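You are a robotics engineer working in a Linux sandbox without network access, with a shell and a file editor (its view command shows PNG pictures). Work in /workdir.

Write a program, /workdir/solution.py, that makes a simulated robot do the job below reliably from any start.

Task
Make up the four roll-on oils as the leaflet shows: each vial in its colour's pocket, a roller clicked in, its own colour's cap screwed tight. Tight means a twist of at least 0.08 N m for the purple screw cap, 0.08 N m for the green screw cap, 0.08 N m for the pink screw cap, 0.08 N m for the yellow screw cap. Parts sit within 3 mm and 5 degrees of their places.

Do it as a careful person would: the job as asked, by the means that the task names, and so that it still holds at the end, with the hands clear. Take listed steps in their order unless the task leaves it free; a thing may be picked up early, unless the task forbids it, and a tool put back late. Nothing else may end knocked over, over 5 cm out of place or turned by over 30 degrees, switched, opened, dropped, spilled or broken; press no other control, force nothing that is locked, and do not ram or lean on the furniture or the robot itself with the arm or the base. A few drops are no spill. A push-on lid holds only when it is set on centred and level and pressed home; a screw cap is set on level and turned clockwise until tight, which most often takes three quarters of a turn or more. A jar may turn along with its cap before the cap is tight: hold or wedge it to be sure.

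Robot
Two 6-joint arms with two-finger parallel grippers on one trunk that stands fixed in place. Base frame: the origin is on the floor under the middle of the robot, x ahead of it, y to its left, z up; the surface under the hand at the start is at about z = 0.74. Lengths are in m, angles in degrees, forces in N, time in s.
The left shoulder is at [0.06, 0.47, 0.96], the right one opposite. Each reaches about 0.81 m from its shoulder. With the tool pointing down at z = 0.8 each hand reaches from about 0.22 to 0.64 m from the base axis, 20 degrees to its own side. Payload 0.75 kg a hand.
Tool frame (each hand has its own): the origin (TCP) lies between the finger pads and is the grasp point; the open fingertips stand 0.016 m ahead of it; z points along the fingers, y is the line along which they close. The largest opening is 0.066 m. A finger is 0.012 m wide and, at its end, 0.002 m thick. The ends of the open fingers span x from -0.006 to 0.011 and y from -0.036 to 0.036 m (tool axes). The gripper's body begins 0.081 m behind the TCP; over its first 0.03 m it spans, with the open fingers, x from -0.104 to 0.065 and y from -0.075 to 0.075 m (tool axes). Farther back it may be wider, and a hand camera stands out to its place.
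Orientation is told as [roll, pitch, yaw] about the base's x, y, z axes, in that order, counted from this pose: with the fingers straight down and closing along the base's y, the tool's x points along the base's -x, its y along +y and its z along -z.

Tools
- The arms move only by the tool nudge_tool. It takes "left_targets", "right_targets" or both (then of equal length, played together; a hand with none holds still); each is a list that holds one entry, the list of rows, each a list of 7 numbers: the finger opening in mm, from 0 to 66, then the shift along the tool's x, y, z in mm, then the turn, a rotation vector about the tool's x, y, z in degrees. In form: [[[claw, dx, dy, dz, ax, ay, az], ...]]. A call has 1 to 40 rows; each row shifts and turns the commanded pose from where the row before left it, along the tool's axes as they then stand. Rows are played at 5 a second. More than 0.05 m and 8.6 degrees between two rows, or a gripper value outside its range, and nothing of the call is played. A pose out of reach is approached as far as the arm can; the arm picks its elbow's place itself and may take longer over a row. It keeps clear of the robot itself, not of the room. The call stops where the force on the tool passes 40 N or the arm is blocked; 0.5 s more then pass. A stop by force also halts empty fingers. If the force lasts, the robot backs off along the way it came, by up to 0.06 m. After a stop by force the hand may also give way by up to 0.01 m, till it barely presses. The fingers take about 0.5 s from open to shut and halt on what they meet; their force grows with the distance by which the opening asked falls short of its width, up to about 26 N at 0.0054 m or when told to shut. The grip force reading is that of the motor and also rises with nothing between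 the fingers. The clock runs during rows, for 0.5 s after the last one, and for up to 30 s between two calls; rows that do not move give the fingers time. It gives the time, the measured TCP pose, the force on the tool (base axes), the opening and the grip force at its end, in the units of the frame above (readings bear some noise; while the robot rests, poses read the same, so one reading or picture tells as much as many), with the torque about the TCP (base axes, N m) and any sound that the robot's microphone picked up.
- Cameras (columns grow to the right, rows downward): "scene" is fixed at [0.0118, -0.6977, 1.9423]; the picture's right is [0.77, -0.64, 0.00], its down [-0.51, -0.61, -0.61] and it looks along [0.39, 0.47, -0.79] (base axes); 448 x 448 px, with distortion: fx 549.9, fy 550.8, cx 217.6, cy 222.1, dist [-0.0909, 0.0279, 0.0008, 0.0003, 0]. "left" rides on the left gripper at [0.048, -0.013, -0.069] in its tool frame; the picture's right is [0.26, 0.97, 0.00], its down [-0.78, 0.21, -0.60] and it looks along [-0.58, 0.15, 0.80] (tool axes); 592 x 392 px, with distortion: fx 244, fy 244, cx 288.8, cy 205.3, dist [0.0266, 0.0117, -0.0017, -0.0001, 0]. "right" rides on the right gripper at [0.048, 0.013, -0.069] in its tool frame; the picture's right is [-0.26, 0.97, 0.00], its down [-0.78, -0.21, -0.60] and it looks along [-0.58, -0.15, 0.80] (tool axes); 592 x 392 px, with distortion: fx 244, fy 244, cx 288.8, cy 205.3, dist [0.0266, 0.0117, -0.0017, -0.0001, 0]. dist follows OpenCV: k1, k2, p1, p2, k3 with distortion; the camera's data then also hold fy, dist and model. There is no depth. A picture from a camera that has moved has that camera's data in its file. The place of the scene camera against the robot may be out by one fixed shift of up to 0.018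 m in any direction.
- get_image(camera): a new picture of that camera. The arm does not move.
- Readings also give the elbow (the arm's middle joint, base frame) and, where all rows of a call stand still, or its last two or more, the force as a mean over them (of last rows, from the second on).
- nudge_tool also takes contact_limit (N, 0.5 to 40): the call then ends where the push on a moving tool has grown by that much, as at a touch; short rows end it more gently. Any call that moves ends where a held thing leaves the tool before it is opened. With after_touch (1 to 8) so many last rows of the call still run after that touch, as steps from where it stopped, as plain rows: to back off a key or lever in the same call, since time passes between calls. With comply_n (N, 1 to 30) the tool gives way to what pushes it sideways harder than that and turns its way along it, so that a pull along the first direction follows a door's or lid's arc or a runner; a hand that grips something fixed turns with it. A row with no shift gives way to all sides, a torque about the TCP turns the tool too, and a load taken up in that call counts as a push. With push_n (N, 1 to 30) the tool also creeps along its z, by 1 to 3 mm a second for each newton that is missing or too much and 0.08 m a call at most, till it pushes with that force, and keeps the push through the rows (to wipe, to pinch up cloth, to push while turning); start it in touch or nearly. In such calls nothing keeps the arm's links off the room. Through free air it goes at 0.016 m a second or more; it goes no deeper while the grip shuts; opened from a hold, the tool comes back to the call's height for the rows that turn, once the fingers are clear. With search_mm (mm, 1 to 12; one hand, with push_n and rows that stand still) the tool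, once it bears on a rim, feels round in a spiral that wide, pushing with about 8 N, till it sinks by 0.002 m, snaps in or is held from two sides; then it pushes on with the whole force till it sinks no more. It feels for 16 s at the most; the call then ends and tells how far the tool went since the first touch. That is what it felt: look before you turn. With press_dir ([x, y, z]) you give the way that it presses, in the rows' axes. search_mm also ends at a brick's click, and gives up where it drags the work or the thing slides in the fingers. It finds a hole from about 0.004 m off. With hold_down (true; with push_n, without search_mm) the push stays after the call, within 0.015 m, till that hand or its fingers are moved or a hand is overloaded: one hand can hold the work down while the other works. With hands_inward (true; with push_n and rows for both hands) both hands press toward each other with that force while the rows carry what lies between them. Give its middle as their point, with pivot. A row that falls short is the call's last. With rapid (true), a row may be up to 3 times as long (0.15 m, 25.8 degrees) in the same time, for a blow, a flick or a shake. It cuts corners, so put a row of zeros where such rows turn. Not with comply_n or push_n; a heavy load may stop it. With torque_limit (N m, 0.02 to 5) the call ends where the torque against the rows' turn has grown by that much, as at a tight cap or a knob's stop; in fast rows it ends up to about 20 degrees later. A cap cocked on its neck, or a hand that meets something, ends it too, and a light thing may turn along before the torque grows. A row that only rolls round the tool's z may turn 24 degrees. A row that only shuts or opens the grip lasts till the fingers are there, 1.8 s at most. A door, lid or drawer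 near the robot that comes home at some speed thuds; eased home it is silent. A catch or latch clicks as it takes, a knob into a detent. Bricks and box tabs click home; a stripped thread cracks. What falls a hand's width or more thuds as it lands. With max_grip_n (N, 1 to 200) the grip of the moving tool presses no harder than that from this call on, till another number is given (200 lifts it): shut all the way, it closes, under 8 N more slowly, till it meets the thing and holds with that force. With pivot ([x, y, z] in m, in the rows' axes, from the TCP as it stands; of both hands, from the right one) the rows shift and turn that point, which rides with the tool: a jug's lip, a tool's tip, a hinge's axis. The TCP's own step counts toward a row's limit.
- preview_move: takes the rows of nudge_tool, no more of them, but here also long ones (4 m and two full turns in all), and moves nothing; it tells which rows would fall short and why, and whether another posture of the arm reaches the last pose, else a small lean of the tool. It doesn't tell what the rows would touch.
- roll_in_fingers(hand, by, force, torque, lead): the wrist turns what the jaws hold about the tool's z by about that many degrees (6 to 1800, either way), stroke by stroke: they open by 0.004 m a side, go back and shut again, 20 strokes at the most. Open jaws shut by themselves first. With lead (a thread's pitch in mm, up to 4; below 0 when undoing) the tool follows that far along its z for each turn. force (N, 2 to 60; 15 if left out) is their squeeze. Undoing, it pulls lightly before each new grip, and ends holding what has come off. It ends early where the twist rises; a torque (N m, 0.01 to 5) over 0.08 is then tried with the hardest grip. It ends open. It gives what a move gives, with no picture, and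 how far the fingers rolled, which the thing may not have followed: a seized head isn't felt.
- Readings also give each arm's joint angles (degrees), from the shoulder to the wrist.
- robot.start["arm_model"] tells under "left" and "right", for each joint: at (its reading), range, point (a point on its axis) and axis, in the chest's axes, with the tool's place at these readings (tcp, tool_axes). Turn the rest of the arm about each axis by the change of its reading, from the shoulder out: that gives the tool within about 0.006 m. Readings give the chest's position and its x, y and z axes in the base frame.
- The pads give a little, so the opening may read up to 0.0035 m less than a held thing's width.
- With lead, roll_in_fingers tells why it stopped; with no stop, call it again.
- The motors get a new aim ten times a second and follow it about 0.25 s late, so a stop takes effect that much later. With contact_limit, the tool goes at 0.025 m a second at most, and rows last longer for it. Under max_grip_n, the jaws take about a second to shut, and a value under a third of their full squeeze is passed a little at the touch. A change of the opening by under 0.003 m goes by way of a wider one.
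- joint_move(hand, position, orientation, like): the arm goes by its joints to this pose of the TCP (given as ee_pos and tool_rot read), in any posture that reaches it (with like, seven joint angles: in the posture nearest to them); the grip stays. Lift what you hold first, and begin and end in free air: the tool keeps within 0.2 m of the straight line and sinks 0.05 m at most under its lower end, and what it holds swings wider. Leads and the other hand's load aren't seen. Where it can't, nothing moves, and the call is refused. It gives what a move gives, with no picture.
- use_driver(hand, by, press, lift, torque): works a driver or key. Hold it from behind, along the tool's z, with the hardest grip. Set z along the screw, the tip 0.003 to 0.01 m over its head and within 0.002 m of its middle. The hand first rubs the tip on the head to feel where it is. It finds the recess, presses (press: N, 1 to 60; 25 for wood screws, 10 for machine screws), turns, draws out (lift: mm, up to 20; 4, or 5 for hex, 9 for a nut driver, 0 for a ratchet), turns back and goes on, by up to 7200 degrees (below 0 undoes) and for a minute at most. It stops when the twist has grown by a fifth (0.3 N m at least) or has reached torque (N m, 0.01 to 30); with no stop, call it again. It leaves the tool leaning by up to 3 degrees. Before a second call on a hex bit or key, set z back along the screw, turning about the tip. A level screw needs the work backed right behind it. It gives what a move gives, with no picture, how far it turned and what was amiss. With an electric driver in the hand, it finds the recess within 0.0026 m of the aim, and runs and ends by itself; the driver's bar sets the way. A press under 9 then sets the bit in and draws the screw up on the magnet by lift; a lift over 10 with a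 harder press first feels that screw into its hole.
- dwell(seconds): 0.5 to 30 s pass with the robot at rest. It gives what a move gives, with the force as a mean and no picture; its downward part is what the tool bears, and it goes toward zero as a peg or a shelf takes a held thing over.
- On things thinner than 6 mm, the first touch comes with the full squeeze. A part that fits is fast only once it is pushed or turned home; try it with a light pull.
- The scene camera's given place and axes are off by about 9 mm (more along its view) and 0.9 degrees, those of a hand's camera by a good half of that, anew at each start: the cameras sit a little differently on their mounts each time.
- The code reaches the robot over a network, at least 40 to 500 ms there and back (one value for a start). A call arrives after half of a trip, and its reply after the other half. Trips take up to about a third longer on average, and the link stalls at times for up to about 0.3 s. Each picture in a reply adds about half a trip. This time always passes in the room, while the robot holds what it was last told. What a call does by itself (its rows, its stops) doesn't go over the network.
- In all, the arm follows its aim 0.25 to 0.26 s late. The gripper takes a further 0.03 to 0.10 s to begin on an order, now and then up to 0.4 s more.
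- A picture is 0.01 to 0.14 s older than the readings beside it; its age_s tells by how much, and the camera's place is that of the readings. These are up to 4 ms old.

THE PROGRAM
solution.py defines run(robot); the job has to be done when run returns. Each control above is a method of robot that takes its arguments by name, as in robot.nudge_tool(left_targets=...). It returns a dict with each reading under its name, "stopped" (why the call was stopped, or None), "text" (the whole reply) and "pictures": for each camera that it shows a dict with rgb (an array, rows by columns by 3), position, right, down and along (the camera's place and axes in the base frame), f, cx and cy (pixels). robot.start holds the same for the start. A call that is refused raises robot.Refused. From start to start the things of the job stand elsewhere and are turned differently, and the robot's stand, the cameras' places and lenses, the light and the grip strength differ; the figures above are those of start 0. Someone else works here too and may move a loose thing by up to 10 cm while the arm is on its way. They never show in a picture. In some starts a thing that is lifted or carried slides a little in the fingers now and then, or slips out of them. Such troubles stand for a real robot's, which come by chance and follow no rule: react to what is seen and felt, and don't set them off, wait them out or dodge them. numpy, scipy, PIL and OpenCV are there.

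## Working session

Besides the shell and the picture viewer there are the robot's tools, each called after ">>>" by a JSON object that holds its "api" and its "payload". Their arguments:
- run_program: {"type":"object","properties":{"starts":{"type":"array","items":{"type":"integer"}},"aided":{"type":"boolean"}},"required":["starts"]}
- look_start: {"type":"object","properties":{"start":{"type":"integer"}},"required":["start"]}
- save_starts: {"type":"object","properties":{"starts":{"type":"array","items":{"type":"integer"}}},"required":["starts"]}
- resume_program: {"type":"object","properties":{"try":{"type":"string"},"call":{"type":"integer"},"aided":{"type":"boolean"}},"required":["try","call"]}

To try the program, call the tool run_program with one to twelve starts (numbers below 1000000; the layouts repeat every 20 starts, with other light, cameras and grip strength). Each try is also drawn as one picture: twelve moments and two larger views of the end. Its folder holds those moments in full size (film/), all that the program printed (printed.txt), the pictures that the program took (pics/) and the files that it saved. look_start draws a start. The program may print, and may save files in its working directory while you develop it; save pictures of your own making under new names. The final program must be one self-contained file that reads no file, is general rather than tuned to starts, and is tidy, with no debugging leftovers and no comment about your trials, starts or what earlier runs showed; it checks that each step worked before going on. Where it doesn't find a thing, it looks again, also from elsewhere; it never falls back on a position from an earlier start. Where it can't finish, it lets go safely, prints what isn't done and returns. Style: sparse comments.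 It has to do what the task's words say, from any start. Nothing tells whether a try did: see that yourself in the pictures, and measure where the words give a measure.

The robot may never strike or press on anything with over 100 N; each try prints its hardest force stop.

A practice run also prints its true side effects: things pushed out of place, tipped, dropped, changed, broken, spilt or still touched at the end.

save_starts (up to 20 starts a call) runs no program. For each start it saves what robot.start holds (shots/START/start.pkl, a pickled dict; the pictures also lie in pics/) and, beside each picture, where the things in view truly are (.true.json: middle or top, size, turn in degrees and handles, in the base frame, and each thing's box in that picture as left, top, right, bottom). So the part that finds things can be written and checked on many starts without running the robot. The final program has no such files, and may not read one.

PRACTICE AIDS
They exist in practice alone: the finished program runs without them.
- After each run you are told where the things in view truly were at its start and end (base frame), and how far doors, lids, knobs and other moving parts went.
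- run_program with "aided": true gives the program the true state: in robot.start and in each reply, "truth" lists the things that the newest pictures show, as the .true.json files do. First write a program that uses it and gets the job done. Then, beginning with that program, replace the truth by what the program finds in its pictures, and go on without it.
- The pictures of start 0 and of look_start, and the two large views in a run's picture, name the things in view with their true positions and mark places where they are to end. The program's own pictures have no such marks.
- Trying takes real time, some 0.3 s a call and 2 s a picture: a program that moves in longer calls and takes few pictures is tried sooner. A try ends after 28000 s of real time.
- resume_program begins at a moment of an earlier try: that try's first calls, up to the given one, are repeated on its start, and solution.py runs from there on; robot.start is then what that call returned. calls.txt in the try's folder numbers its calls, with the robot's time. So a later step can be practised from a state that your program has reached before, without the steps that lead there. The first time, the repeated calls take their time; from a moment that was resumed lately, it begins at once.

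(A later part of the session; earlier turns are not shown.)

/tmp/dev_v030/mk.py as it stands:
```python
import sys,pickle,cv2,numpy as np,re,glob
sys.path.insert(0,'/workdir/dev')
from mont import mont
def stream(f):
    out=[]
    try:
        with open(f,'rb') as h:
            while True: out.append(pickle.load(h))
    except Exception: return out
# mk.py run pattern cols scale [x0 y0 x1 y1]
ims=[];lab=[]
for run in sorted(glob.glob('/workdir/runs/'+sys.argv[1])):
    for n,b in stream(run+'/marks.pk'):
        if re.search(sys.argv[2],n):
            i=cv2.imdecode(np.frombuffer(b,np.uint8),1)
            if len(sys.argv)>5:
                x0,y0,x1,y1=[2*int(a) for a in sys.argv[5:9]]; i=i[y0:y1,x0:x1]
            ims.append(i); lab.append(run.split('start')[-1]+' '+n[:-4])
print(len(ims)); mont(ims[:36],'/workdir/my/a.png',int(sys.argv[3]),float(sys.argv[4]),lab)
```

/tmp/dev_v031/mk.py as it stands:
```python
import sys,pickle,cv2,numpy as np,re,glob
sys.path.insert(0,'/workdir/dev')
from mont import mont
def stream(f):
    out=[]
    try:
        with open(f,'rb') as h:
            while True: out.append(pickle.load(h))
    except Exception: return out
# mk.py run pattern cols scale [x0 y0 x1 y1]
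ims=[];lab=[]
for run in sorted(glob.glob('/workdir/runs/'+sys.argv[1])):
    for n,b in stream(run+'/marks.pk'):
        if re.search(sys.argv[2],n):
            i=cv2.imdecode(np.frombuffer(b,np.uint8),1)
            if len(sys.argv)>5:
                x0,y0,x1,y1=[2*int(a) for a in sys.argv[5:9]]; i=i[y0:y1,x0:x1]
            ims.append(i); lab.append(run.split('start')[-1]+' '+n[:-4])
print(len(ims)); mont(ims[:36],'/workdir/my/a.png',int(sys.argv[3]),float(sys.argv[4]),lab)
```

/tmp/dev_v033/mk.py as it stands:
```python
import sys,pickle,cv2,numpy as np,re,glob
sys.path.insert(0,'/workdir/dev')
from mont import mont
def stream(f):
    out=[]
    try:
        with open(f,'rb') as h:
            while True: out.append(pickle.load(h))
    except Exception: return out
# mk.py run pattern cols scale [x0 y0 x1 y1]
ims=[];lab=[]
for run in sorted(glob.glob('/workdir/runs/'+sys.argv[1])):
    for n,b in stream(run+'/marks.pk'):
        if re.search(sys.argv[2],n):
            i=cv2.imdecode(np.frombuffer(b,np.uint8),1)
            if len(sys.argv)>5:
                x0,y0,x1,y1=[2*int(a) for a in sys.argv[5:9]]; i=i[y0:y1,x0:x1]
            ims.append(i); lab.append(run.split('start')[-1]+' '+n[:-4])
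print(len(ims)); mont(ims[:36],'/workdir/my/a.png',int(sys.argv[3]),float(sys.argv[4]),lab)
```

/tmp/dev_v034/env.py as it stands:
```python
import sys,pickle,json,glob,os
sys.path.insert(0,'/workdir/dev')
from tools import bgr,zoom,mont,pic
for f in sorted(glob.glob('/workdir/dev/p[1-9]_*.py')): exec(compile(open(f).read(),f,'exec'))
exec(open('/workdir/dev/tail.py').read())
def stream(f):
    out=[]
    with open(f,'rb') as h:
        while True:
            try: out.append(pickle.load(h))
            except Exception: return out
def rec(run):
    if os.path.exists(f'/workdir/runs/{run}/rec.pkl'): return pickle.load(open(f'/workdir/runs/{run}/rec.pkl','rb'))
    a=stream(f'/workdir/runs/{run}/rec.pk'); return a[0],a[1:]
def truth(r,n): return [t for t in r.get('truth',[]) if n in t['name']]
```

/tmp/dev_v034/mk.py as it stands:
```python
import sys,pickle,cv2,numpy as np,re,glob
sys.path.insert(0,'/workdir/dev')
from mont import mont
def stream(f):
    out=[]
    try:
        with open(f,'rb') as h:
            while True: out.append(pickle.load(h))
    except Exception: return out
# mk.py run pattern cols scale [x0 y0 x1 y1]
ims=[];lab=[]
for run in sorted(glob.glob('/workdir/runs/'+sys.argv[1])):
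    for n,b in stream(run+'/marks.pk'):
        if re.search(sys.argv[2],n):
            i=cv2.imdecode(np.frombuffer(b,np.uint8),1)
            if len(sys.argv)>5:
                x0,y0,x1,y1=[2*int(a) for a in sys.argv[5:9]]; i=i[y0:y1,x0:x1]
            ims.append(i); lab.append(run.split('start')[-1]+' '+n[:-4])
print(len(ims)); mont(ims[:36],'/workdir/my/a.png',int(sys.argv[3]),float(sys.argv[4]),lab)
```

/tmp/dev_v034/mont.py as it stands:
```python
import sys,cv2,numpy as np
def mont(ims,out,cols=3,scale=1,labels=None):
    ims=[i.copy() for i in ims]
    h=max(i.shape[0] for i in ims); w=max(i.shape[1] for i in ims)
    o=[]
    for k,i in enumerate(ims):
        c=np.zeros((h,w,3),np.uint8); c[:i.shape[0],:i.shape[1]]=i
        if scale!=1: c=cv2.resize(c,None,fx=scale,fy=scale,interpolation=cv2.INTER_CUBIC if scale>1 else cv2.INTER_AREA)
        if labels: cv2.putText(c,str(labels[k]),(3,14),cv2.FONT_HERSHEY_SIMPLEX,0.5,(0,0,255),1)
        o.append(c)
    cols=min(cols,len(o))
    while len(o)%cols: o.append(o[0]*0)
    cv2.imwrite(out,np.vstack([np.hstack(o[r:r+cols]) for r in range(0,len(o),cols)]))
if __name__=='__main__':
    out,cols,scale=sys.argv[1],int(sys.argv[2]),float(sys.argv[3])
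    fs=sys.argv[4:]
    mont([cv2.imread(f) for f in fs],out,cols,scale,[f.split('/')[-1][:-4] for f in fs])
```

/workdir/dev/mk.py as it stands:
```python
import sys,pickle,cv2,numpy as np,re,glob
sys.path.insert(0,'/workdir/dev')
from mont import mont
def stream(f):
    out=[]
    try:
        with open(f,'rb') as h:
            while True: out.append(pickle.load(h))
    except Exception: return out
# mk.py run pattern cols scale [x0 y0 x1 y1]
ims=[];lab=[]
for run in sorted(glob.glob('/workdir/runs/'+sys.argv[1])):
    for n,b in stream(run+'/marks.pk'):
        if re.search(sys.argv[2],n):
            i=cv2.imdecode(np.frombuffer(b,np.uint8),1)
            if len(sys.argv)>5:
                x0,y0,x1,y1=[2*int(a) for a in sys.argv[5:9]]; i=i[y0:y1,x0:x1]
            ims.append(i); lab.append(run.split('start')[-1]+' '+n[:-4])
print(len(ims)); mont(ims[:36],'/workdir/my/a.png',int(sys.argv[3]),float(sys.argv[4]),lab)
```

>>> {"api": "run_program", "payload": {"starts": [1039,1051,1038,1002,1005,1046,1020,1044,1009,1010], "aided": true}}

```text
start 1039: the program ran to its end; ended at 1198 s after 616 calls; force stops 0; side effects: none; picture: runs/037_start1039/film.png
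truly, at the start (base frame, m): slate filling block middle [0.614, -0.112, 0.754], turned -106.0 degrees; lavender oil vial middle [0.6, 0.191, 0.784], turned -98.0 degrees; mint oil vial middle [0.533, 0.291, 0.784], turned -98.0 degrees; rose oil vial middle [0.612, 0.28, 0.784], turned -98.0 degrees; lemon oil vial middle [0.521, 0.202, 0.784], turned -98.0 degrees; roller ball middle [0.606, -0.316, 0.764], turned -95.0 degrees; purple screw cap middle [0.516, -0.409, 0.763], turned -95.0 degrees; roller ball middle [0.601, -0.365, 0.764], turned -95.0 degrees; green screw cap middle [0.526, -0.305, 0.763], turned -95.0 degrees; roller ball middle [0.596, -0.415, 0.764], turned -95.0 degrees; pink screw cap middle [0.512, -0.46, 0.763], turned -95.0 degrees; roller ball middle [0.592, -0.465, 0.764], turned -95.0 degrees; yellow screw cap middle [0.521, -0.357, 0.763], turned -95.0 degrees; roller board middle [0.549, -0.386, 0.751], turned -95.0 degrees; oil bottle board middle [0.556, 0.242, 0.744], turned -98.0 degrees
truly, at the end (base frame, m): slate filling block middle [0.327, -0.086, 0.754], turned -155.0 degrees; lavender oil vial middle [0.403, -0.059, 0.788], turned -156.0 degrees; mint oil vial middle [0.354, -0.082, 0.788], turned -156.0 degrees; rose oil vial middle [0.306, -0.105, 0.788], turned -156.0 degrees; lemon oil vial middle [0.257, -0.128, 0.788], turned -156.0 degrees; roller ball middle [0.257, -0.128, 0.827], turned -54.0 degrees; roller ball middle [0.306, -0.105, 0.827], turned -52.0 degrees; green screw cap middle [0.354, -0.082, 0.828], turned -58.0 degrees; roller ball middle [0.354, -0.082, 0.827], turned -50.0 degrees; roller ball middle [0.403, -0.059, 0.827], turned -48.0 degrees; yellow screw cap middle [0.257, -0.128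, 0.828], turned -46.0 degrees; roller board middle [0.55, -0.385, 0.751], turned -95.0 degrees; oil bottle board middle [0.556, 0.242, 0.744], turned -98.0 degrees
the cap is no longer where it was

start 1051: the program ran to its end; ended at 1337 s after 702 calls; force stops 0; side effects: none; picture: runs/037_start1051/film.png
truly, at the start (base frame, m): slate filling block middle [0.596, -0.031, 0.754], turned -78.0 degrees; lavender oil vial middle [0.613, 0.199, 0.784], turned -93.0 degrees; mint oil vial middle [0.538, 0.294, 0.784], turned -93.0 degrees; rose oil vial middle [0.618, 0.289, 0.784], turned -93.0 degrees; lemon oil vial middle [0.533, 0.204, 0.784], turned -93.0 degrees; roller ball middle [0.591, -0.308, 0.764], turned -82.0 degrees; purple screw cap middle [0.527, -0.419, 0.763], turned -82.0 degrees; roller ball middle [0.599, -0.357, 0.764], turned -82.0 degrees; green screw cap middle [0.512, -0.316, 0.763], turned -82.0 degrees; roller ball middle [0.606, -0.407, 0.764], turned -82.0 degrees; pink screw cap middle [0.534, -0.471, 0.763], turned -82.0 degrees; roller ball middle [0.613, -0.456, 0.764], turned -82.0 degrees; yellow screw cap middle [0.519, -0.368, 0.763], turned -82.0 degrees; oil bottle board middle [0.565, 0.247, 0.744], turned -93.0 degrees; roller board middle [0.553, -0.389, 0.751], turned -82.0 degrees
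truly, at the end (base frame, m): slate filling block middle [0.336, -0.08, 0.754], turned -153.0 degrees; lavender oil vial middle [0.412, -0.05, 0.788], turned -154.0 degrees; mint oil vial middle [0.364, -0.075, 0.788], turned -155.0 degrees; rose oil vial middle [0.316, -0.099, 0.788], turned -154.0 degrees; lemon oil vial middle [0.267, -0.123, 0.788], turned -153.0 degrees; roller ball middle [0.316, -0.099, 0.827], turned -46.0 degrees; purple screw cap middle [0.412, -0.05, 0.828], turned -36.0 degrees; roller ball middle [0.412, -0.05, 0.827], turned -39.0 degrees; green screw cap middle [0.364, -0.075, 0.828], turned -45.0 degrees; roller ball middle [0.364, -0.075, 0.828], turned -38.0 degrees; pink screw cap middle [0.316, -0.099, 0.828], turned -22.0 degrees; roller ball middle [0.267, -0.123, 0.827], turned -24.0 degrees; yellow screw cap middle [0.267, -0.123, 0.828], turned -32.0 degrees; roller board middle [0.555, -0.39, 0.751], turned -82.0 degrees; oil bottle board middle [0.565, 0.247, 0.744], turned -93.0 degrees
the roller does not click into the purple vial

start 1038: the program ran to its end; ended at 1216 s after 639 calls; force stops 0; side effects: none; picture: runs/037_start1038/film.png
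truly, at the start (base frame, m): slate filling block middle [0.575, -0.081, 0.754], turned -90.0 degrees; lavender oil vial middle [0.614, 0.196, 0.784], turned -87.0 degrees; mint oil vial middle [0.53, 0.282, 0.784], turned -87.0 degrees; rose oil vial middle [0.61, 0.286, 0.784], turned -87.0 degrees; lemon oil vial middle [0.534, 0.193, 0.784], turned -87.0 degrees; roller ball middle [0.6, -0.313, 0.764], turned -87.0 degrees; purple screw cap middle [0.526, -0.419, 0.763], turned -87.0 degrees; roller ball middle [0.603, -0.363, 0.764], turned -87.0 degrees; green screw cap middle [0.52, -0.315, 0.763], turned -87.0 degrees; roller ball middle [0.606, -0.413, 0.764], turned -87.0 degrees; pink screw cap middle [0.529, -0.471, 0.763], turned -87.0 degrees; roller ball middle [0.609, -0.463, 0.764], turned -87.0 degrees; yellow screw cap middle [0.523, -0.367, 0.763], turned -87.0 degrees; roller board middle [0.555, -0.391, 0.751], turned -87.0 degrees
truly, at the end (base frame, m): slate filling block middle [0.331, -0.072, 0.754], turned -164.0 degrees; lavender oil vial middle [0.411, -0.057, 0.788], turned -165.0 degrees; mint oil vial middle [0.359, -0.072, 0.788], turned -165.0 degrees; rose oil vial middle [0.307, -0.087, 0.788], turned -165.0 degrees; lemon oil vial middle [0.255, -0.103, 0.788], turned -165.0 degrees; roller ball middle [0.255, -0.103, 0.827], turned -41.0 degrees; purple screw cap middle [0.411, -0.057, 0.828], turned -44.0 degrees; roller ball middle [0.307, -0.087, 0.827], turned -42.0 degrees; green screw cap middle [0.359, -0.072, 0.828], turned -52.0 degrees; roller ball middle [0.359, -0.072, 0.827], turned -43.0 degrees; pink screw cap middle [0.307, -0.087, 0.828], turned -23.0 degrees; roller ball middle [0.411, -0.057, 0.827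], turned -38.0 degrees; yellow screw cap middle [0.255, -0.103, 0.828], turned -40.0 degrees; roller board middle [0.556, -0.391, 0.751], turned -86.0 degrees; oil bottle board middle [0.562, 0.239, 0.744], turned -87.0 degrees

start 1002: the program ran to its end; ended at 1207 s after 615 calls; force stops 0; side effects: none; picture: runs/037_start1002/film.png
truly, at the start (base frame, m): slate filling block middle [0.548, -0.01, 0.754], turned -68.0 degrees; lavender oil vial middle [0.615, 0.218, 0.784], turned -85.0 degrees; mint oil vial middle [0.528, 0.301, 0.784], turned -85.0 degrees; rose oil vial middle [0.608, 0.308, 0.784], turned -85.0 degrees; lemon oil vial middle [0.535, 0.212, 0.784], turned -85.0 degrees; roller ball middle [0.629, -0.316, 0.764], turned -101.0 degrees; purple screw cap middle [0.531, -0.399, 0.763], turned -101.0 degrees; roller ball middle [0.62, -0.365, 0.764], turned -101.0 degrees; green screw cap middle [0.551, -0.297, 0.763], turned -101.0 degrees; roller ball middle [0.61, -0.414, 0.764], turned -101.0 degrees; pink screw cap middle [0.521, -0.45, 0.763], turned -101.0 degrees; roller ball middle [0.6, -0.463, 0.764], turned -101.0 degrees; yellow screw cap middle [0.541, -0.348, 0.763], turned -101.0 degrees; roller board middle [0.566, -0.38, 0.751], turned -101.0 degrees; oil bottle board middle [0.562, 0.259, 0.744], turned -85.0 degrees
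truly, at the end (base frame, m): slate filling block middle [0.333, -0.076, 0.754], turned -142.0 degrees; lavender oil vial middle [0.402, -0.033, 0.788], turned -144.0 degrees; mint oil vial middle [0.359, -0.066, 0.788], turned -144.0 degrees; rose oil vial middle [0.316, -0.099, 0.788], turned -144.0 degrees; lemon oil vial middle [0.273, -0.132, 0.788], turned -142.0 degrees; roller ball middle [0.273, -0.132, 0.827], turned -60.0 degrees; roller ball middle [0.316, -0.099, 0.827], turned -58.0 degrees; green screw cap middle [0.359, -0.066, 0.828], turned -50.0 degrees; roller ball middle [0.359, -0.066, 0.827], turned -54.0 degrees; roller ball middle [0.402, -0.033, 0.827], turned -51.0 degrees; yellow screw cap middle [0.273, -0.132, 0.828], turned -57.0 degrees; roller board middle [0.566, -0.38, 0.751], turned -101.0 degrees; oil bottle board middle [0.562, 0.259, 0.744], turned -85.0 degrees

start 1005: the program ran to its end; ended at 933 s after 487 calls; force stops 0; side effects: none; picture: runs/037_start1005/film.png
truly, at the start (base frame, m): slate filling block middle [0.544, -0.045, 0.754], turned -67.0 degrees; lavender oil vial middle [0.603, 0.214, 0.784], turned -92.0 degrees; mint oil vial middle [0.527, 0.308, 0.784], turned -92.0 degrees; rose oil vial middle [0.607, 0.304, 0.784], turned -92.0 degrees; lemon oil vial middle [0.523, 0.218, 0.784], turned -92.0 degrees; roller ball middle [0.615, -0.315, 0.764], turned -90.0 degrees; purple screw cap middle [0.535, -0.416, 0.763], turned -90.0 degrees; roller ball middle [0.615, -0.365, 0.764], turned -90.0 degrees; green screw cap middle [0.535, -0.312, 0.763], turned -90.0 degrees; roller ball middle [0.615, -0.415, 0.764], turned -90.0 degrees; pink screw cap middle [0.535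, -0.468, 0.763], turned -90.0 degrees; roller ball middle [0.615, -0.465, 0.764], turned -90.0 degrees; yellow screw cap middle [0.535, -0.364, 0.763], turned -90.0 degrees; roller board middle [0.565, -0.39, 0.751], turned -90.0 degrees; oil bottle board middle [0.555, 0.261, 0.744], turned -92.0 degrees
truly, at the end (base frame, m): slate filling block middle [0.335, -0.072, 0.754], turned -143.0 degrees; lavender oil vial middle [0.405, -0.03, 0.788], turned -143.0 degrees; mint oil vial middle [0.362, -0.062, 0.788], turned -143.0 degrees; rose oil vial middle [0.319, -0.095, 0.788], turned -143.0 degrees; lemon oil vial middle [0.276, -0.128, 0.788], turned -143.0 degrees; roller ball middle [0.319, -0.095, 0.827], turned -51.0 degrees; purple screw cap middle [0.537, -0.414, 0.763], turned -90.0 degrees; roller ball middle [0.362, -0.062, 0.827], turned -46.0 degrees; green screw cap middle [0.538, -0.31, 0.763], turned -90.0 degrees; roller ball middle [0.405, -0.03, 0.828], turned -48.0 degrees; pink screw cap middle [0.537, -0.466, 0.763], turned -90.0 degrees; roller ball middle [0.62, -0.465, 0.768], turned -117.0 degrees; yellow screw cap middle [0.538, -0.362, 0.763], turned -90.0 degrees; oil bottle board middle [0.555, 0.261, 0.744], turned -92.0 degrees; roller board middle [0.567, -0.388, 0.751], turned -90.0 degrees
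the roller does not click into the purple vial
the roller does not click into the purple vial
no roller is to be seen
the roller is no longer where it was
no roller is to be seen
no roller is to be seen
not done: the purple cap is not screwed tight
not done: the green cap is not screwed tight
not done: the pink cap is not screwed tight
not done: the yellow vial has no roller
not done: the yellow cap is not screwed tight

start 1046: the program ran to its end; ended at 1111 s after 639 calls; force stops 0; side effects: none; picture: runs/037_start1046/film.png
truly, at the start (base frame, m): slate filling block middle [0.601, -0.034, 0.754], turned -95.0 degrees; lavender oil vial middle [0.617, 0.193, 0.784], turned -90.0 degrees; mint oil vial middle [0.537, 0.283, 0.784], turned -90.0 degrees; rose oil vial middle [0.617, 0.283, 0.784], turned -90.0 degrees; lemon oil vial middle [0.537, 0.193, 0.784], turned -90.0 degrees; roller ball middle [0.633, -0.322, 0.764], turned -98.0 degrees; purple screw cap middle [0.539, -0.411, 0.763], turned -98.0 degrees; roller ball middle [0.626, -0.372, 0.764], turned -98.0 degrees; green screw cap middle [0.554, -0.308, 0.763], turned -98.0 degrees; roller ball middle [0.619, -0.421, 0.764], turned -98.0 degrees; pink screw cap middle [0.532, -0.463, 0.763], turned -98.0 degrees; roller ball middle [0.612, -0.471, 0.764], turned -98.0 degrees; yellow screw cap middle [0.547, -0.36, 0.763], turned -98.0 degrees; oil bottle board middle [0.567, 0.238, 0.744], turned -90.0 degrees; roller board middle [0.573, -0.39, 0.751], turned -98.0 degrees
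truly, at the end (base frame, m): slate filling block middle [0.329, -0.084, 0.754], turned -155.0 degrees; lavender oil vial middle [0.406, -0.057, 0.788], turned -156.0 degrees; mint oil vial middle [0.357, -0.08, 0.788], turned -156.0 degrees; rose oil vial middle [0.308, -0.103, 0.788], turned -155.0 degrees; lemon oil vial middle [0.259, -0.126, 0.788], turned -156.0 degrees; roller ball middle [0.259, -0.126, 0.827], turned -54.0 degrees; purple screw cap middle [0.406, -0.057, 0.828], turned -57.0 degrees; roller ball middle [0.308, -0.103, 0.827], turned -52.0 degrees; green screw cap middle [0.357, -0.08, 0.828], turned -56.0 degrees; roller ball middle [0.357, -0.08, 0.827], turned -52.0 degrees; pink screw cap middle [0.308, -0.103, 0.828], turned -36.0 degrees; roller ball middle [0.406, -0.057, 0.827], turned -50.0 degrees; yellow screw cap middle [0.259, -0.126, 0.828], turned -46.0 degrees; oil bottle board middle [0.567, 0.238, 0.744], turned -90.0 degrees; roller board middle [0.575, -0.389, 0.751], turned -98.0 degrees
the cap is no longer where it was

start 1020: the program ran to its end; ended at 1206 s after 642 calls; force stops 0; side effects: none; picture: runs/037_start1020/film.png
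truly, at the start (base frame, m): slate filling block middle [0.577, -0.021, 0.754], turned -112.0 degrees; lavender oil vial middle [0.607, 0.205, 0.784], turned -99.0 degrees; mint oil vial middle [0.542, 0.306, 0.784], turned -99.0 degrees; rose oil vial middle [0.621, 0.294, 0.784], turned -99.0 degrees; lemon oil vial middle [0.528, 0.217, 0.784], turned -99.0 degrees; roller ball middle [0.611, -0.321, 0.764], turned -84.0 degrees; purple screw cap middle [0.542, -0.43, 0.763], turned -84.0 degrees; roller ball middle [0.617, -0.371, 0.764], turned -84.0 degrees; green screw cap middle [0.532, -0.327, 0.763], turned -84.0 degrees; roller ball middle [0.622, -0.421, 0.764], turned -84.0 degrees; pink screw cap middle [0.547, -0.482, 0.763], turned -84.0 degrees; roller ball middle [0.627, -0.471, 0.764], turned -84.0 degrees; yellow screw cap middle [0.537, -0.378, 0.763], turned -84.0 degrees; roller board middle [0.569, -0.401, 0.751], turned -84.0 degrees; oil bottle board middle [0.564, 0.257, 0.744], turned -99.0 degrees
truly, at the end (base frame, m): slate filling block middle [0.318, -0.073, 0.754], turned -143.0 degrees; lavender oil vial middle [0.388, -0.03, 0.788], turned -143.0 degrees; mint oil vial middle [0.344, -0.063, 0.788], turned -144.0 degrees; rose oil vial middle [0.301, -0.095, 0.788], turned -144.0 degrees; lemon oil vial middle [0.258, -0.128, 0.788], turned -144.0 degrees; roller ball middle [0.258, -0.128, 0.827], turned -39.0 degrees; purple screw cap middle [0.388, -0.03, 0.828], turned -38.0 degrees; roller ball middle [0.344, -0.063, 0.827], turned -43.0 degrees; green screw cap middle [0.344, -0.063, 0.828], turned -47.0 degrees; roller ball middle [0.388, -0.03, 0.827], turned -38.0 degrees; pink screw cap middle [0.301, -0.095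, 0.828], turned -23.0 degrees; roller ball middle [0.301, -0.095, 0.827], turned -29.0 degrees; yellow screw cap middle [0.258, -0.128, 0.828], turned -38.0 degrees; oil bottle board middle [0.564, 0.257, 0.744], turned -99.0 degrees; roller board middle [0.571, -0.401, 0.751], turned -84.0 degrees

start 1044: the program ran to its end; ended at 1138 s after 624 calls; force stops 0; side effects: none; picture: runs/037_start1044/film.png
truly, at the start (base frame, m): slate filling block middle [0.615, -0.093, 0.754], turned -89.0 degrees; lavender oil vial middle [0.614, 0.215, 0.784], turned -82.0 degrees; mint oil vial middle [0.522, 0.293, 0.784], turned -82.0 degrees; rose oil vial middle [0.602, 0.305, 0.784], turned -82.0 degrees; lemon oil vial middle [0.535, 0.204, 0.784], turned -82.0 degrees; roller ball middle [0.586, -0.312, 0.764], turned -76.0 degrees; purple screw cap middle [0.532, -0.429, 0.763], turned -76.0 degrees; roller ball middle [0.598, -0.361, 0.764], turned -76.0 degrees; green screw cap middle [0.508, -0.328, 0.763], turned -76.0 degrees; roller ball middle [0.61, -0.409, 0.764], turned -76.0 degrees; pink screw cap middle [0.544, -0.479, 0.763], turned -76.0 degrees; roller ball middle [0.621, -0.458, 0.764], turned -76.0 degrees; yellow screw cap middle [0.52, -0.378, 0.763], turned -76.0 degrees; roller board middle [0.555, -0.397, 0.751], turned -76.0 degrees
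truly, at the end (base frame, m): slate filling block middle [0.32, -0.071, 0.754], turned -149.0 degrees; lavender oil vial middle [0.394, -0.037, 0.788], turned -149.0 degrees; mint oil vial middle [0.348, -0.065, 0.788], turned -149.0 degrees; rose oil vial middle [0.301, -0.092, 0.788], turned -150.0 degrees; lemon oil vial middle [0.255, -0.12, 0.788], turned -150.0 degrees; roller ball middle [0.348, -0.065, 0.827], turned -41.0 degrees; purple screw cap middle [0.394, -0.037, 0.828], turned -29.0 degrees; roller ball middle [0.394, -0.037, 0.827], turned -33.0 degrees; green screw cap middle [0.348, -0.065, 0.828], turned -35.0 degrees; roller ball middle [0.301, -0.092, 0.827], turned -26.0 degrees; pink screw cap middle [0.301, -0.092, 0.828], turned -15.0 degrees; roller ball middle [0.255, -0.12, 0.827], turned -18.0 degrees; yellow screw cap middle [0.255, -0.12, 0.828], turned -22.0 degrees; roller board middle [0.556, -0.397, 0.751], turned -77.0 degrees; oil bottle board middle [0.558, 0.253, 0.744], turned -82.0 degrees

start 1009: the program ran to its end; ended at 1064 s after 599 calls; force stops 0; side effects: none; picture: runs/037_start1009/film.png
truly, at the start (base frame, m): slate filling block middle [0.553, -0.09, 0.754], turned -80.0 degrees; lavender oil vial middle [0.615, 0.205, 0.784], turned -90.0 degrees; mint oil vial middle [0.535, 0.295, 0.784], turned -90.0 degrees; rose oil vial middle [0.615, 0.295, 0.784], turned -90.0 degrees; lemon oil vial middle [0.535, 0.205, 0.784], turned -90.0 degrees; roller ball middle [0.605, -0.328, 0.764], turned -94.0 degrees; purple screw cap middle [0.518, -0.423, 0.763], turned -94.0 degrees; roller ball middle [0.601, -0.378, 0.764], turned -94.0 degrees; green screw cap middle [0.525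, -0.319, 0.763], turned -94.0 degrees; roller ball middle [0.598, -0.427, 0.764], turned -94.0 degrees; pink screw cap middle [0.514, -0.475, 0.763], turned -94.0 degrees; roller ball middle [0.594, -0.477, 0.764], turned -94.0 degrees; yellow screw cap middle [0.522, -0.371, 0.763], turned -94.0 degrees; oil bottle board middle [0.565, 0.25, 0.744], turned -90.0 degrees; roller board middle [0.55, -0.399, 0.751], turned -94.0 degrees
truly, at the end (base frame, m): slate filling block middle [0.329, -0.072, 0.754], turned -157.0 degrees; lavender oil vial middle [0.406, -0.048, 0.788], turned -157.0 degrees; mint oil vial middle [0.356, -0.069, 0.788], turned -158.0 degrees; rose oil vial middle [0.307, -0.09, 0.788], turned -159.0 degrees; lemon oil vial middle [0.257, -0.11, 0.788], turned -157.0 degrees; roller ball middle [0.257, -0.11, 0.827], turned -46.0 degrees; purple screw cap middle [0.406, -0.048, 0.828], turned -48.0 degrees; roller ball middle [0.307, -0.09, 0.827], turned -48.0 degrees; green screw cap middle [0.356, -0.069, 0.828], turned -42.0 degrees; roller ball middle [0.356, -0.069, 0.827], turned -46.0 degrees; pink screw cap middle [0.307, -0.09, 0.828], turned -45.0 degrees; roller ball middle [0.406, -0.048, 0.827], turned -43.0 degrees; yellow screw cap middle [0.257, -0.11, 0.828], turned -41.0 degrees; roller board middle [0.551, -0.399, 0.751], turned -94.0 degrees; oil bottle board middle [0.565, 0.25, 0.744], turned -90.0 degrees
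the cap is no longer where it was

start 1010: the program ran to its end; ended at 1347 s after 636 calls; force stops 0; side effects: none; picture: runs/037_start1010/film.png
truly, at the start (base frame, m): slate filling block middle [0.543, -0.093, 0.754], turned -100.0 degrees; lavender oil vial middle [0.603, 0.2, 0.784], turned -93.0 degrees; mint oil vial middle [0.528, 0.294, 0.784], turned -93.0 degrees; rose oil vial middle [0.608, 0.29, 0.784], turned -93.0 degrees; lemon oil vial middle [0.523, 0.205, 0.784], turned -93.0 degrees; roller ball middle [0.601, -0.305, 0.764], turned -94.0 degrees; purple screw cap middle [0.514, -0.401, 0.763], turned -94.0 degrees; roller ball middle [0.597, -0.355, 0.764], turned -94.0 degrees; green screw cap middle [0.521, -0.297, 0.763], turned -94.0 degrees; roller ball middle [0.594, -0.405, 0.764], turned -94.0 degrees; pink screw cap middle [0.511, -0.452, 0.763], turned -94.0 degrees; roller ball middle [0.591, -0.455, 0.764], turned -94.0 degrees; yellow screw cap middle [0.518, -0.349, 0.763], turned -94.0 degrees; oil bottle board middle [0.555, 0.248, 0.744], turned -93.0 degrees; roller board middle [0.546, -0.377, 0.751], turned -94.0 degrees
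truly, at the end (base frame, m): slate filling block middle [0.332, -0.088, 0.754], turned -153.0 degrees; lavender oil vial middle [0.408, -0.058, 0.788], turned -154.0 degrees; mint oil vial middle [0.36, -0.083, 0.788], turned -153.0 degrees; rose oil vial middle [0.312, -0.107, 0.788], turned -155.0 degrees; lemon oil vial middle [0.264, -0.132, 0.788], turned -155.0 degrees; roller ball middle [0.264, -0.132, 0.827], turned -55.0 degrees; purple screw cap middle [0.408, -0.058, 0.828], turned -54.0 degrees; roller ball middle [0.312, -0.107, 0.827], turned -52.0 degrees; green screw cap middle [0.36, -0.083, 0.828], turned -60.0 degrees; roller ball middle [0.36, -0.083, 0.827], turned -49.0 degrees; pink screw cap middle [0.312, -0.107, 0.828], turned -60.0 degrees; roller ball middle [0.408, -0.058, 0.827], turned -47.0 degrees; yellow screw cap middle [0.264, -0.132, 0.828], turned -47.0 degrees; roller board middle [0.548, -0.376, 0.751], turned -94.0 degrees; oil bottle board middle [0.555, 0.248, 0.744], turned -93.0 degrees
```

```bash
cd /workdir; for r in runs/037_*; do echo $r; grep -e TROUBLE -e RETRY -e MOVED $r/notes.txt | cut -c1-150; done; cd dev; python3 jumps.py '037*' | grep -v -E 'in hand' | cut -c1-170 | head -50
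```

```text
runs/037_start1002
runs/037_start1005
  187 RETRY roller
  201 RETRY roller
  212 RETRY roller
  226 RETRY roller
  226 TROUBLE put_roller the roller does not click into the purple vial lavender[405, -30, 788]/-143/0 roller b[402, -33, 835]/-40/2
  271 RETRY roller
  284 RETRY roller
  298 RETRY roller
  310 RETRY roller
  310 TROUBLE put_roller the roller does not click into the purple vial lavender[405, -30, 788]/-143/0 roller b[400, -33, 835]/-41/4
  349 RETRY roller
  438 TROUBLE put_roller no roller is to be seen 
  446 TROUBLE put_roller the roller is no longer where it was roller b[620, -465, 768]/-117/79
  464 TROUBLE put_roller no roller is to be seen 
  482 TROUBLE put_roller no roller is to be seen 
runs/037_start1009
  512 TROUBLE put_cap the cap is no longer where it was 
runs/037_start1010
runs/037_start1020
runs/037_start1038
runs/037_start1039
  443 TROUBLE put_cap the cap is no longer where it was 
runs/037_start1044
runs/037_start1046
  546 TROUBLE put_cap the cap is no longer where it was 
runs/037_start1051
  182 RETRY roller
  193 RETRY roller
  205 RETRY roller
  217 RETRY roller
  217 TROUBLE put_roller the roller does not click into the purple vial lavender[412, -51, 788]/-153/1 roller b[410, -52, 827]/-45/8
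== 037_start1002 615
== 037_start1005 487
  319 nudge_tool roller3 [ 611 -461  780] -> [ 617 -465  772] yaw -93.0 -98.0 tilt 36 held hand dist [844, 6] [844, 7]
  320 nudge_tool roller3 [ 617 -465  772] -> [ 619 -466  768] yaw -98.0 -116.0 tilt 78  hand dist [851, 13] [851, 124]
  362 heard pop
== 037_start1009 599
  505 nudge_tool yellow screw cap [ 262 -110  829] -> [ 257 -110  828] yaw -42.0 -41.0 tilt 0 held hand dist [477, 8] [477, 8]
  511 nudge_tool green screw cap [ 527 -319  763] -> [ 528 -398  763] yaw -94.0 -90.0 tilt 0  hand dist [698, 180] [698, 61]
== 037_start1010 636
  18 nudge_tool slate filling block [543 -93 754] -> [486 -83 754] yaw -100.0 -99.0 tilt 0  hand dist [494, 164] [494, 114]
== 037_start1020 642
== 037_start1038 639
== 037_start1039 616
  442 nudge_tool yellow screw cap [ 523 -356  763] -> [ 496 -420  763] yaw -95.0 -95.0 tilt 0  hand dist [718, 172] [718, 59]
== 037_start1044 624
== 037_start1046 639
  545 nudge_tool green screw cap [ 556 -308  763] -> [ 528 -357  763] yaw -98.0 -97.0 tilt 0  hand dist [691, 192] [691, 61]
== 037_start1051 702
  122 nudge_tool rose oil vial [315 -98 794] -> [316 -99 788] yaw -153.0 -153.0 tilt 0 held hand dist [12, 314] [12, 314]
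  228 nudge_tool roller1 [ 599 -359  773] -> [ 599 -358  764] yaw -83.0 -76.0 tilt 0 held hand dist [744, 16] [744, 16]
  284 heard pop
```

```bash
cd /workdir; awk '$1>=160 && $1<=226' runs/037_start1005/notes.txt | grep -v -e '^\.' -e haul -e 'part roller' -e 'block 60' | cut -c1-200 | sed 's/lavender/lav/; s/roller b/r/; s/calibrate right/cal/'
```

```text
  161 choose roller [2.1, 2.0, 2.0, 1.9, 1.5] 4 4
  163   near 0.04967 [-1.1   3.73  0.    0.    0.    0.  ]
  165   near 0.02483 [0.31 0.37 0.   0.   0.   0.  ]
  169   near 0 [-0.52  0.36  2.    0.    0.   -0.  ]
  169 colour purple [0. 0. 0. 0.] r[615, -465, 764]/-90/0
  170 grip 0.0127 26.6 [ 8.45 -0.01 15.24  0.23 10.34  0.05] r[616, -465, 765]/-90/0
  172   held 37 52  [ 0.84  0.04  0.69 -0.16 -0.47  0.01] 0.0127 r[615, -464, 782]/-90/0
  174   held 29 53 SLID 42 48 [-3.98 -1.02  6.83  0.69 -2.03 -0.57] 0.0127 lav[405, -30, 788]/-143/0 r[413, -28, 870]/-38/1
  174   block 36 74 80 [-1.54  2.47 -0.37 -0.32 -0.13  0.22]
  174    cal miss [0.28 0.38 0.19] sd [2.31 0.85 0.84] [0.69 0.26 0.25] offsets [ 0.   -0.04  0.15 -1.24  0.08 -0.05]
  174   seated purple 51 59 [ 0.01  0.09 -0.22 -0.    0.04  0.11]
  174 over 0.045 [10.67  4.08 -5.36  1.55 -1.74  0.09] lav[405, -30, 788]/-143/0 r[413, -28, 870]/-38/1
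  176   held 45 48  [-0.05 -0.02  0.14  0.01  0.07 -0.03] 0.0127 lav[405, -30, 788]/-143/0 r[401, -32, 851]/-39/3
  176   block 36 96 104 [ 0.08 -0.38  0.71 -0.18  0.16  0.  ]
  176    cal miss [-0.99  0.29 -0.3 ] sd [0.72 0.29 0.27] [0.62 0.26 0.27] offsets [ 0.    0.02  0.11 -1.26 -0.13 -0.06]
  176   seated purple 79 94 [-0.08 -0.08 -0.33 -0.22  0.28 -0.23]
  176 over 0.022 [-0.79  0.12 -2.21  0.31 -0.19  0.04] lav[405, -30, 788]/-143/0 r[401, -32, 851]/-39/3
  178   held 44 48  [-0.07 -0.04  0.21  0.06 -0.02 -0.04] 0.0127 lav[405, -30, 788]/-143/0 r[403, -33, 847]/-38/3
  178   block 36 89 100 [-0.03 -0.    0.41 -0.21  0.1  -0.16]
  178    cal miss [-0.56  0.29 -0.14] sd [0.49 0.2  0.2 ] [0.58 0.24 0.25] offsets [ 0.    0.04  0.09 -1.21 -0.26 -0.18]
  178   seated purple 73 84 [-0.04  0.13 -0.21  0.04  0.14 -0.09]
  178 over 0.013 [ 1.41 -0.57  2.35  0.34 -0.38  0.22] lav[405, -30, 788]/-143/0 r[403, -33, 847]/-38/3
  183 in [ 1.34  0.85  3.82  0.12 -0.12 -0.04] [-1.8 -2.1  2.7] lav[405, -29, 788]/-143/1 r[404, -32, 835]/-39/3
  184 press 8 [ 1.53  1.15  3.41  0.26 -0.11 -0.13] [1.39 1.68 8.05] lav[405, -29, 788]/-143/0 r[404, -31, 835]/-39/3
  185 press 14 [ 1.53  1.06  3.32  0.2  -0.18 -0.14] [-0.76 -1.03 13.07] lav[405, -29, 788]/-143/0 r[404, -31, 835]/-39/3
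  186 press 20 [ 1.73  0.86  2.73  0.14 -0.26 -0.25] [-1.36 -1.17 16.35] lav[405, -30, 788]/-143/1 r[404, -31, 835]/-39/6
  187 press 26 [ 0.61 -0.15 -4.88 -0.26  0.2  -0.23] [ 2.13  3.13 20.53] lav[404, -32, 789]/-143/4 r[402, -33, 828]/-40/6
  187 RETRY roller
  189   held 42 48  [-0.09 -0.06 -0.21 -0.04  0.19 -0.01] 0.0127 lav[405, -30, 788]/-143/0 r[410, -23, 879]/-40/3
  189   block 36 78 82 [-0.11  0.29 -0.36  0.85  0.12  0.05]
  189    cal miss [ 0.76 -1.14 -0.16] sd [0.71 0.28 0.28] [0.7  0.25 0.27] offsets [ 0.    0.03  0.13 -1.78  0.14  0.41]
  189   seated purple 65 69 [-0.13  0.13 -0.15  0.24  0.22  0.05]
  189 over 0.045 [ 7.97 10.91  1.46 -0.45 -0.1  -0.18] lav[405, -30, 788]/-143/0 r[410, -23, 879]/-40/3
  191   held 42 48  [ 0.02  0.    0.02 -0.04  0.11 -0.  ] 0.0127 lav[405, -30, 788]/-143/0 r[403, -35, 852]/-40/3
  191   block 36 94 102 [ 0.09 -0.22  0.17 -0.01  0.36  0.06]
  191    cal miss [-0.18 -0.01 -0.46] sd [0.76 0.3  0.31] [0.59 0.25 0.26] offsets [ 0.    0.01  0.12 -2.01 -0.    0.44]
  191   seated purple 69 83 [ 0.02 -0.14 -0.13 -0.21  0.09  0.21]
  191 over 0.022 [ 0.63 -1.37 -2.17 -0.1  -0.24  0.13] lav[405, -30, 788]/-143/0 r[403, -35, 852]/-40/3
  193   held 43 47  [-0.05 -0.02 -0.11  0.08 -0.05 -0.01] 0.0127 lav[405, -30, 788]/-143/0 r[403, -34, 847]/-40/3
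  193   block 36 94 105 [-0.08 -0.13  0.23  0.02  0.33  0.08]
  193    cal miss [-0.4   0.03 -0.42] sd [0.48 0.2  0.21] [0.59 0.24 0.26] offsets [ 0.    0.01  0.11 -2.14 -0.1   0.41]
  193   seated purple 73 93 [ 0.   -0.13 -0.25 -0.26  0.16  0.2 ]
  193 over 0.013 [ 0.52 -0.23  2.64 -0.03 -0.34  0.06] lav[405, -30, 788]/-143/0 r[403, -34, 847]/-40/3
  197 in [ 1.05  0.35  6.22  0.04 -0.2   0.13] [-2.  -3.3 -0.1] lav[405, -30, 788]/-143/0 r[404, -33, 838]/-40/3
  198 press 8 [-0.15 -1.16  3.52 -0.35  0.12  0.23] [-2.76 -3.49  1.27] lav[405, -30, 788]/-143/0 r[403, -35, 836]/-40/3
  199 press 14 [ 0.15 -1.16  3.22 -0.35  0.12  0.23] [ 1.15  1.43 14.69] lav[405, -30, 788]/-143/0 r[403, -35, 835]/-40/3
  200 press 20 [ 0.24 -1.34  3.04 -0.32 -0.16  0.22] [ 0.88  1.72 21.33] lav[405, -30, 788]/-143/0 r[403, -35, 835]/-40/3
  201 press 26 [ 0.82 -1.43  3.24 -0.09 -0.35  0.33] [ 2.22  3.73 30.22] lav[405, -30, 788]/-143/0 r[403, -35, 835]/-40/3
  201 RETRY roller
  203   held 43 48  [ 0.11  0.03 -0.02 -0.04  0.23  0.01] 0.0127 lav[405, -30, 788]/-143/0 r[409, -26, 876]/-40/3
  203   block 36 82 87 [ 0.4   0.26 -0.68  0.17 -0.21 -0.03]
  203    cal miss [ 0.93 -0.24  0.28] sd [0.67 0.26 0.27] [0.64 0.24 0.26] offsets [ 0.   -0.    0.1  -2.1   0.1   0.47]
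  203   seated purple 63 69 [-0.1   0.05 -0.22  0.12  0.02  0.17]
  203 over 0.045 [ 7.15  7.92 -0.2  -0.11  0.38 -0.19] lav[405, -30, 788]/-143/0 r[409, -26, 876]/-40/3
  205   held 43 48  [-0.03 -0.04  0.06  0.07 -0.09 -0.02] 0.0127 lav[405, -30, 788]/-143/0 r[403, -35, 849]/-40/3
  205   block 36 90 99 [-0.16  0.12  0.41 -0.26  0.23  0.11]
  205    cal miss [-0.54  0.33 -0.24] sd [0.7  0.28 0.28] [0.61 0.25 0.26] offsets [ 0.    0.    0.09 -2.1  -0.11  0.51]
  205   seated purple 68 83 [ 0.01 -0.07 -0.22 -0.24  0.1   0.23]
  205 over 0.022 [ 0.51 -1.97 -4.32  0.05 -0.26  0.01] lav[405, -30, 788]/-143/0 r[403, -35, 849]/-40/3
  207   held 43 47  [-0.04 -0.04  0.01  0.19 -0.09 -0.03] 0.0127 lav[405, -30, 788]/-143/0 r[403, -34, 845]/-40/3
  207   block 36 90 99 [-0.23 -0.24  0.3  -0.03  0.16  0.06]
  207    cal miss [-0.64  0.09 -0.36] sd [0.46 0.19 0.2 ] [0.57 0.24 0.25] offsets [ 0.    0.01  0.09 -2.18 -0.22  0.38]
  207   seated purple 64 83 [ 0.04 -0.14 -0.15 -0.29  0.06  0.21]
  207 over 0.013 [ 0.4  -0.66  0.6   0.1  -0.59  0.24] lav[405, -30, 788]/-143/0 r[403, -34, 845]/-40/3
  208 in [-0.87 -0.94  4.41  0.13 -0.1  -0.07] [-0.4 -0.1  0.2] lav[405, -30, 788]/-143/0 r[402, -34, 836]/-40/3
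  209 press 8 [-1.78 -2.04  3.81  0.05 -0.03 -0.06] [0.89 0.95 9.34] lav[405, -30, 788]/-143/1 r[401, -35, 836]/-40/3
  210 press 14 [-1.59 -2.23  3.62  0.07 -0.17 -0.07] [ 3.51  4.03 14.48] lav[405, -31, 788]/-143/1 r[401, -35, 835]/-40/3
  211 press 20 [-1.6  -2.41  3.54  0.08 -0.31 -0.07] [ 0.44  0.84 19.61] lav[405, -31, 788]/-143/1 r[401, -36, 835]/-40/3
  212 press 26 [-1.21 -2.21  3.33  0.23 -0.44  0.04] [ 1.27  2.98 28.62] lav[405, -31, 788]/-143/1 r[401, -35, 835]/-40/3
  212 RETRY roller
  214   held 44 48  [ 0.04 -0.    0.03  0.    0.11 -0.  ] 0.0127 lav[405, -30, 788]/-143/0 r[409, -25, 880]/-40/3
  214   block 36 76 82 [ 0.25  0.21 -0.9   0.35 -0.57 -0.37]
  214    cal miss [ 1.68 -0.62  0.93] sd [0.69 0.27 0.28] [0.7  0.25 0.26] offsets [ 0.    0.01  0.09 -2.04  0.31  0.72]
  214   seated purple 63 69 [-0.22  0.07 -0.22  0.12  0.12  0.24]
  214 over 0.045 [ 8.59  9.81  3.38  0.04  0.29 -0.32] lav[405, -30, 788]/-143/0 r[409, -25, 880]/-40/3
  216   held 43 47  [-0.02  0.01  0.02 -0.02  0.03 -0.  ] 0.0127 lav[405, -30, 788]/-143/0 r[402, -35, 852]/-40/3
  216   block 36 96 103 [ 0.15  0.16 -0.27  0.    0.06 -0.03]
  216    cal miss [ 0.3   0.   -0.07] sd [0.74 0.29 0.29] [0.6  0.26 0.27] offsets [ 0.   -0.01  0.08 -2.06  0.3   0.72]
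  216   seated purple 69 84 [-0.11 -0.2  -0.21 -0.32  0.14  0.42]
  216 over 0.022 [-0.06 -1.04 -1.6   0.09  0.15  0.24] lav[405, -30, 788]/-143/0 r[402, -35, 852]/-40/3
  218   held 42 48  [-0.04 -0.05  0.09  0.13 -0.04 -0.03] 0.0127 lav[405, -30, 788]/-143/0 r[403, -35, 844]/-40/3
  218   block 36 90 99 [-0.3   0.18  0.01  0.02 -0.11  0.03]
  218    cal miss [ 0.02 -0.03  0.15] sd [0.5  0.21 0.22] [0.58 0.24 0.25] offsets [ 0.   -0.01  0.08 -2.01  0.34  0.71]
  218   seated purple 65 82 [-0.09 -0.12 -0.17 -0.21  0.11  0.18]
  218 over 0.013 [ 1.69 -1.39 -0.87 -0.15 -0.08 -0.15] lav[405, -30, 788]/-143/0 r[403, -35, 844]/-40/3
  222 in [-0.14  1.56  3.74  0.38 -0.19 -0.05] [0.2 0.6 4.8] lav[405, -30, 788]/-143/1 r[402, -32, 836]/-40/3
  223 press 8 [-0.35  1.27  3.43  0.46 -0.25 -0.04] [0.95 0.86 9.26] lav[405, -30, 788]/-143/0 r[401, -33, 835]/-40/3
  224 press 14 [-0.26  1.27  3.33  0.46 -0.25 -0.04] [ 1.32  1.18 14.8 ] lav[405, -30, 788]/-143/0 r[401, -33, 835]/-40/2
  225 press 20 [ 0.03  1.58  3.23  0.62 -0.37 -0.03] [ 1.04  1.06 21.41] lav[405, -30, 788]/-143/0 r[402, -32, 835]/-40/2
  226 press 26 [-0.17  0.99  2.94  0.56 -0.45 -0.14] [ 0.45  0.97 26.56] lav[405, -30, 788]/-143/0 r[402, -33, 835]/-40/2
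  226 RETRY roller
  226 TROUBLE put_roller the roller does not click into the purple vial lav[405, -30, 788]/-143/0 r[402, -33, 835]/-40/2
```

```bash
cd /workdir; python3 dev/mk.py 037_start1005 'm0(17[0-9]|18[0-9])_.*(held|seated)' 4 1.0 200 90 400 260
```

```text
9
```

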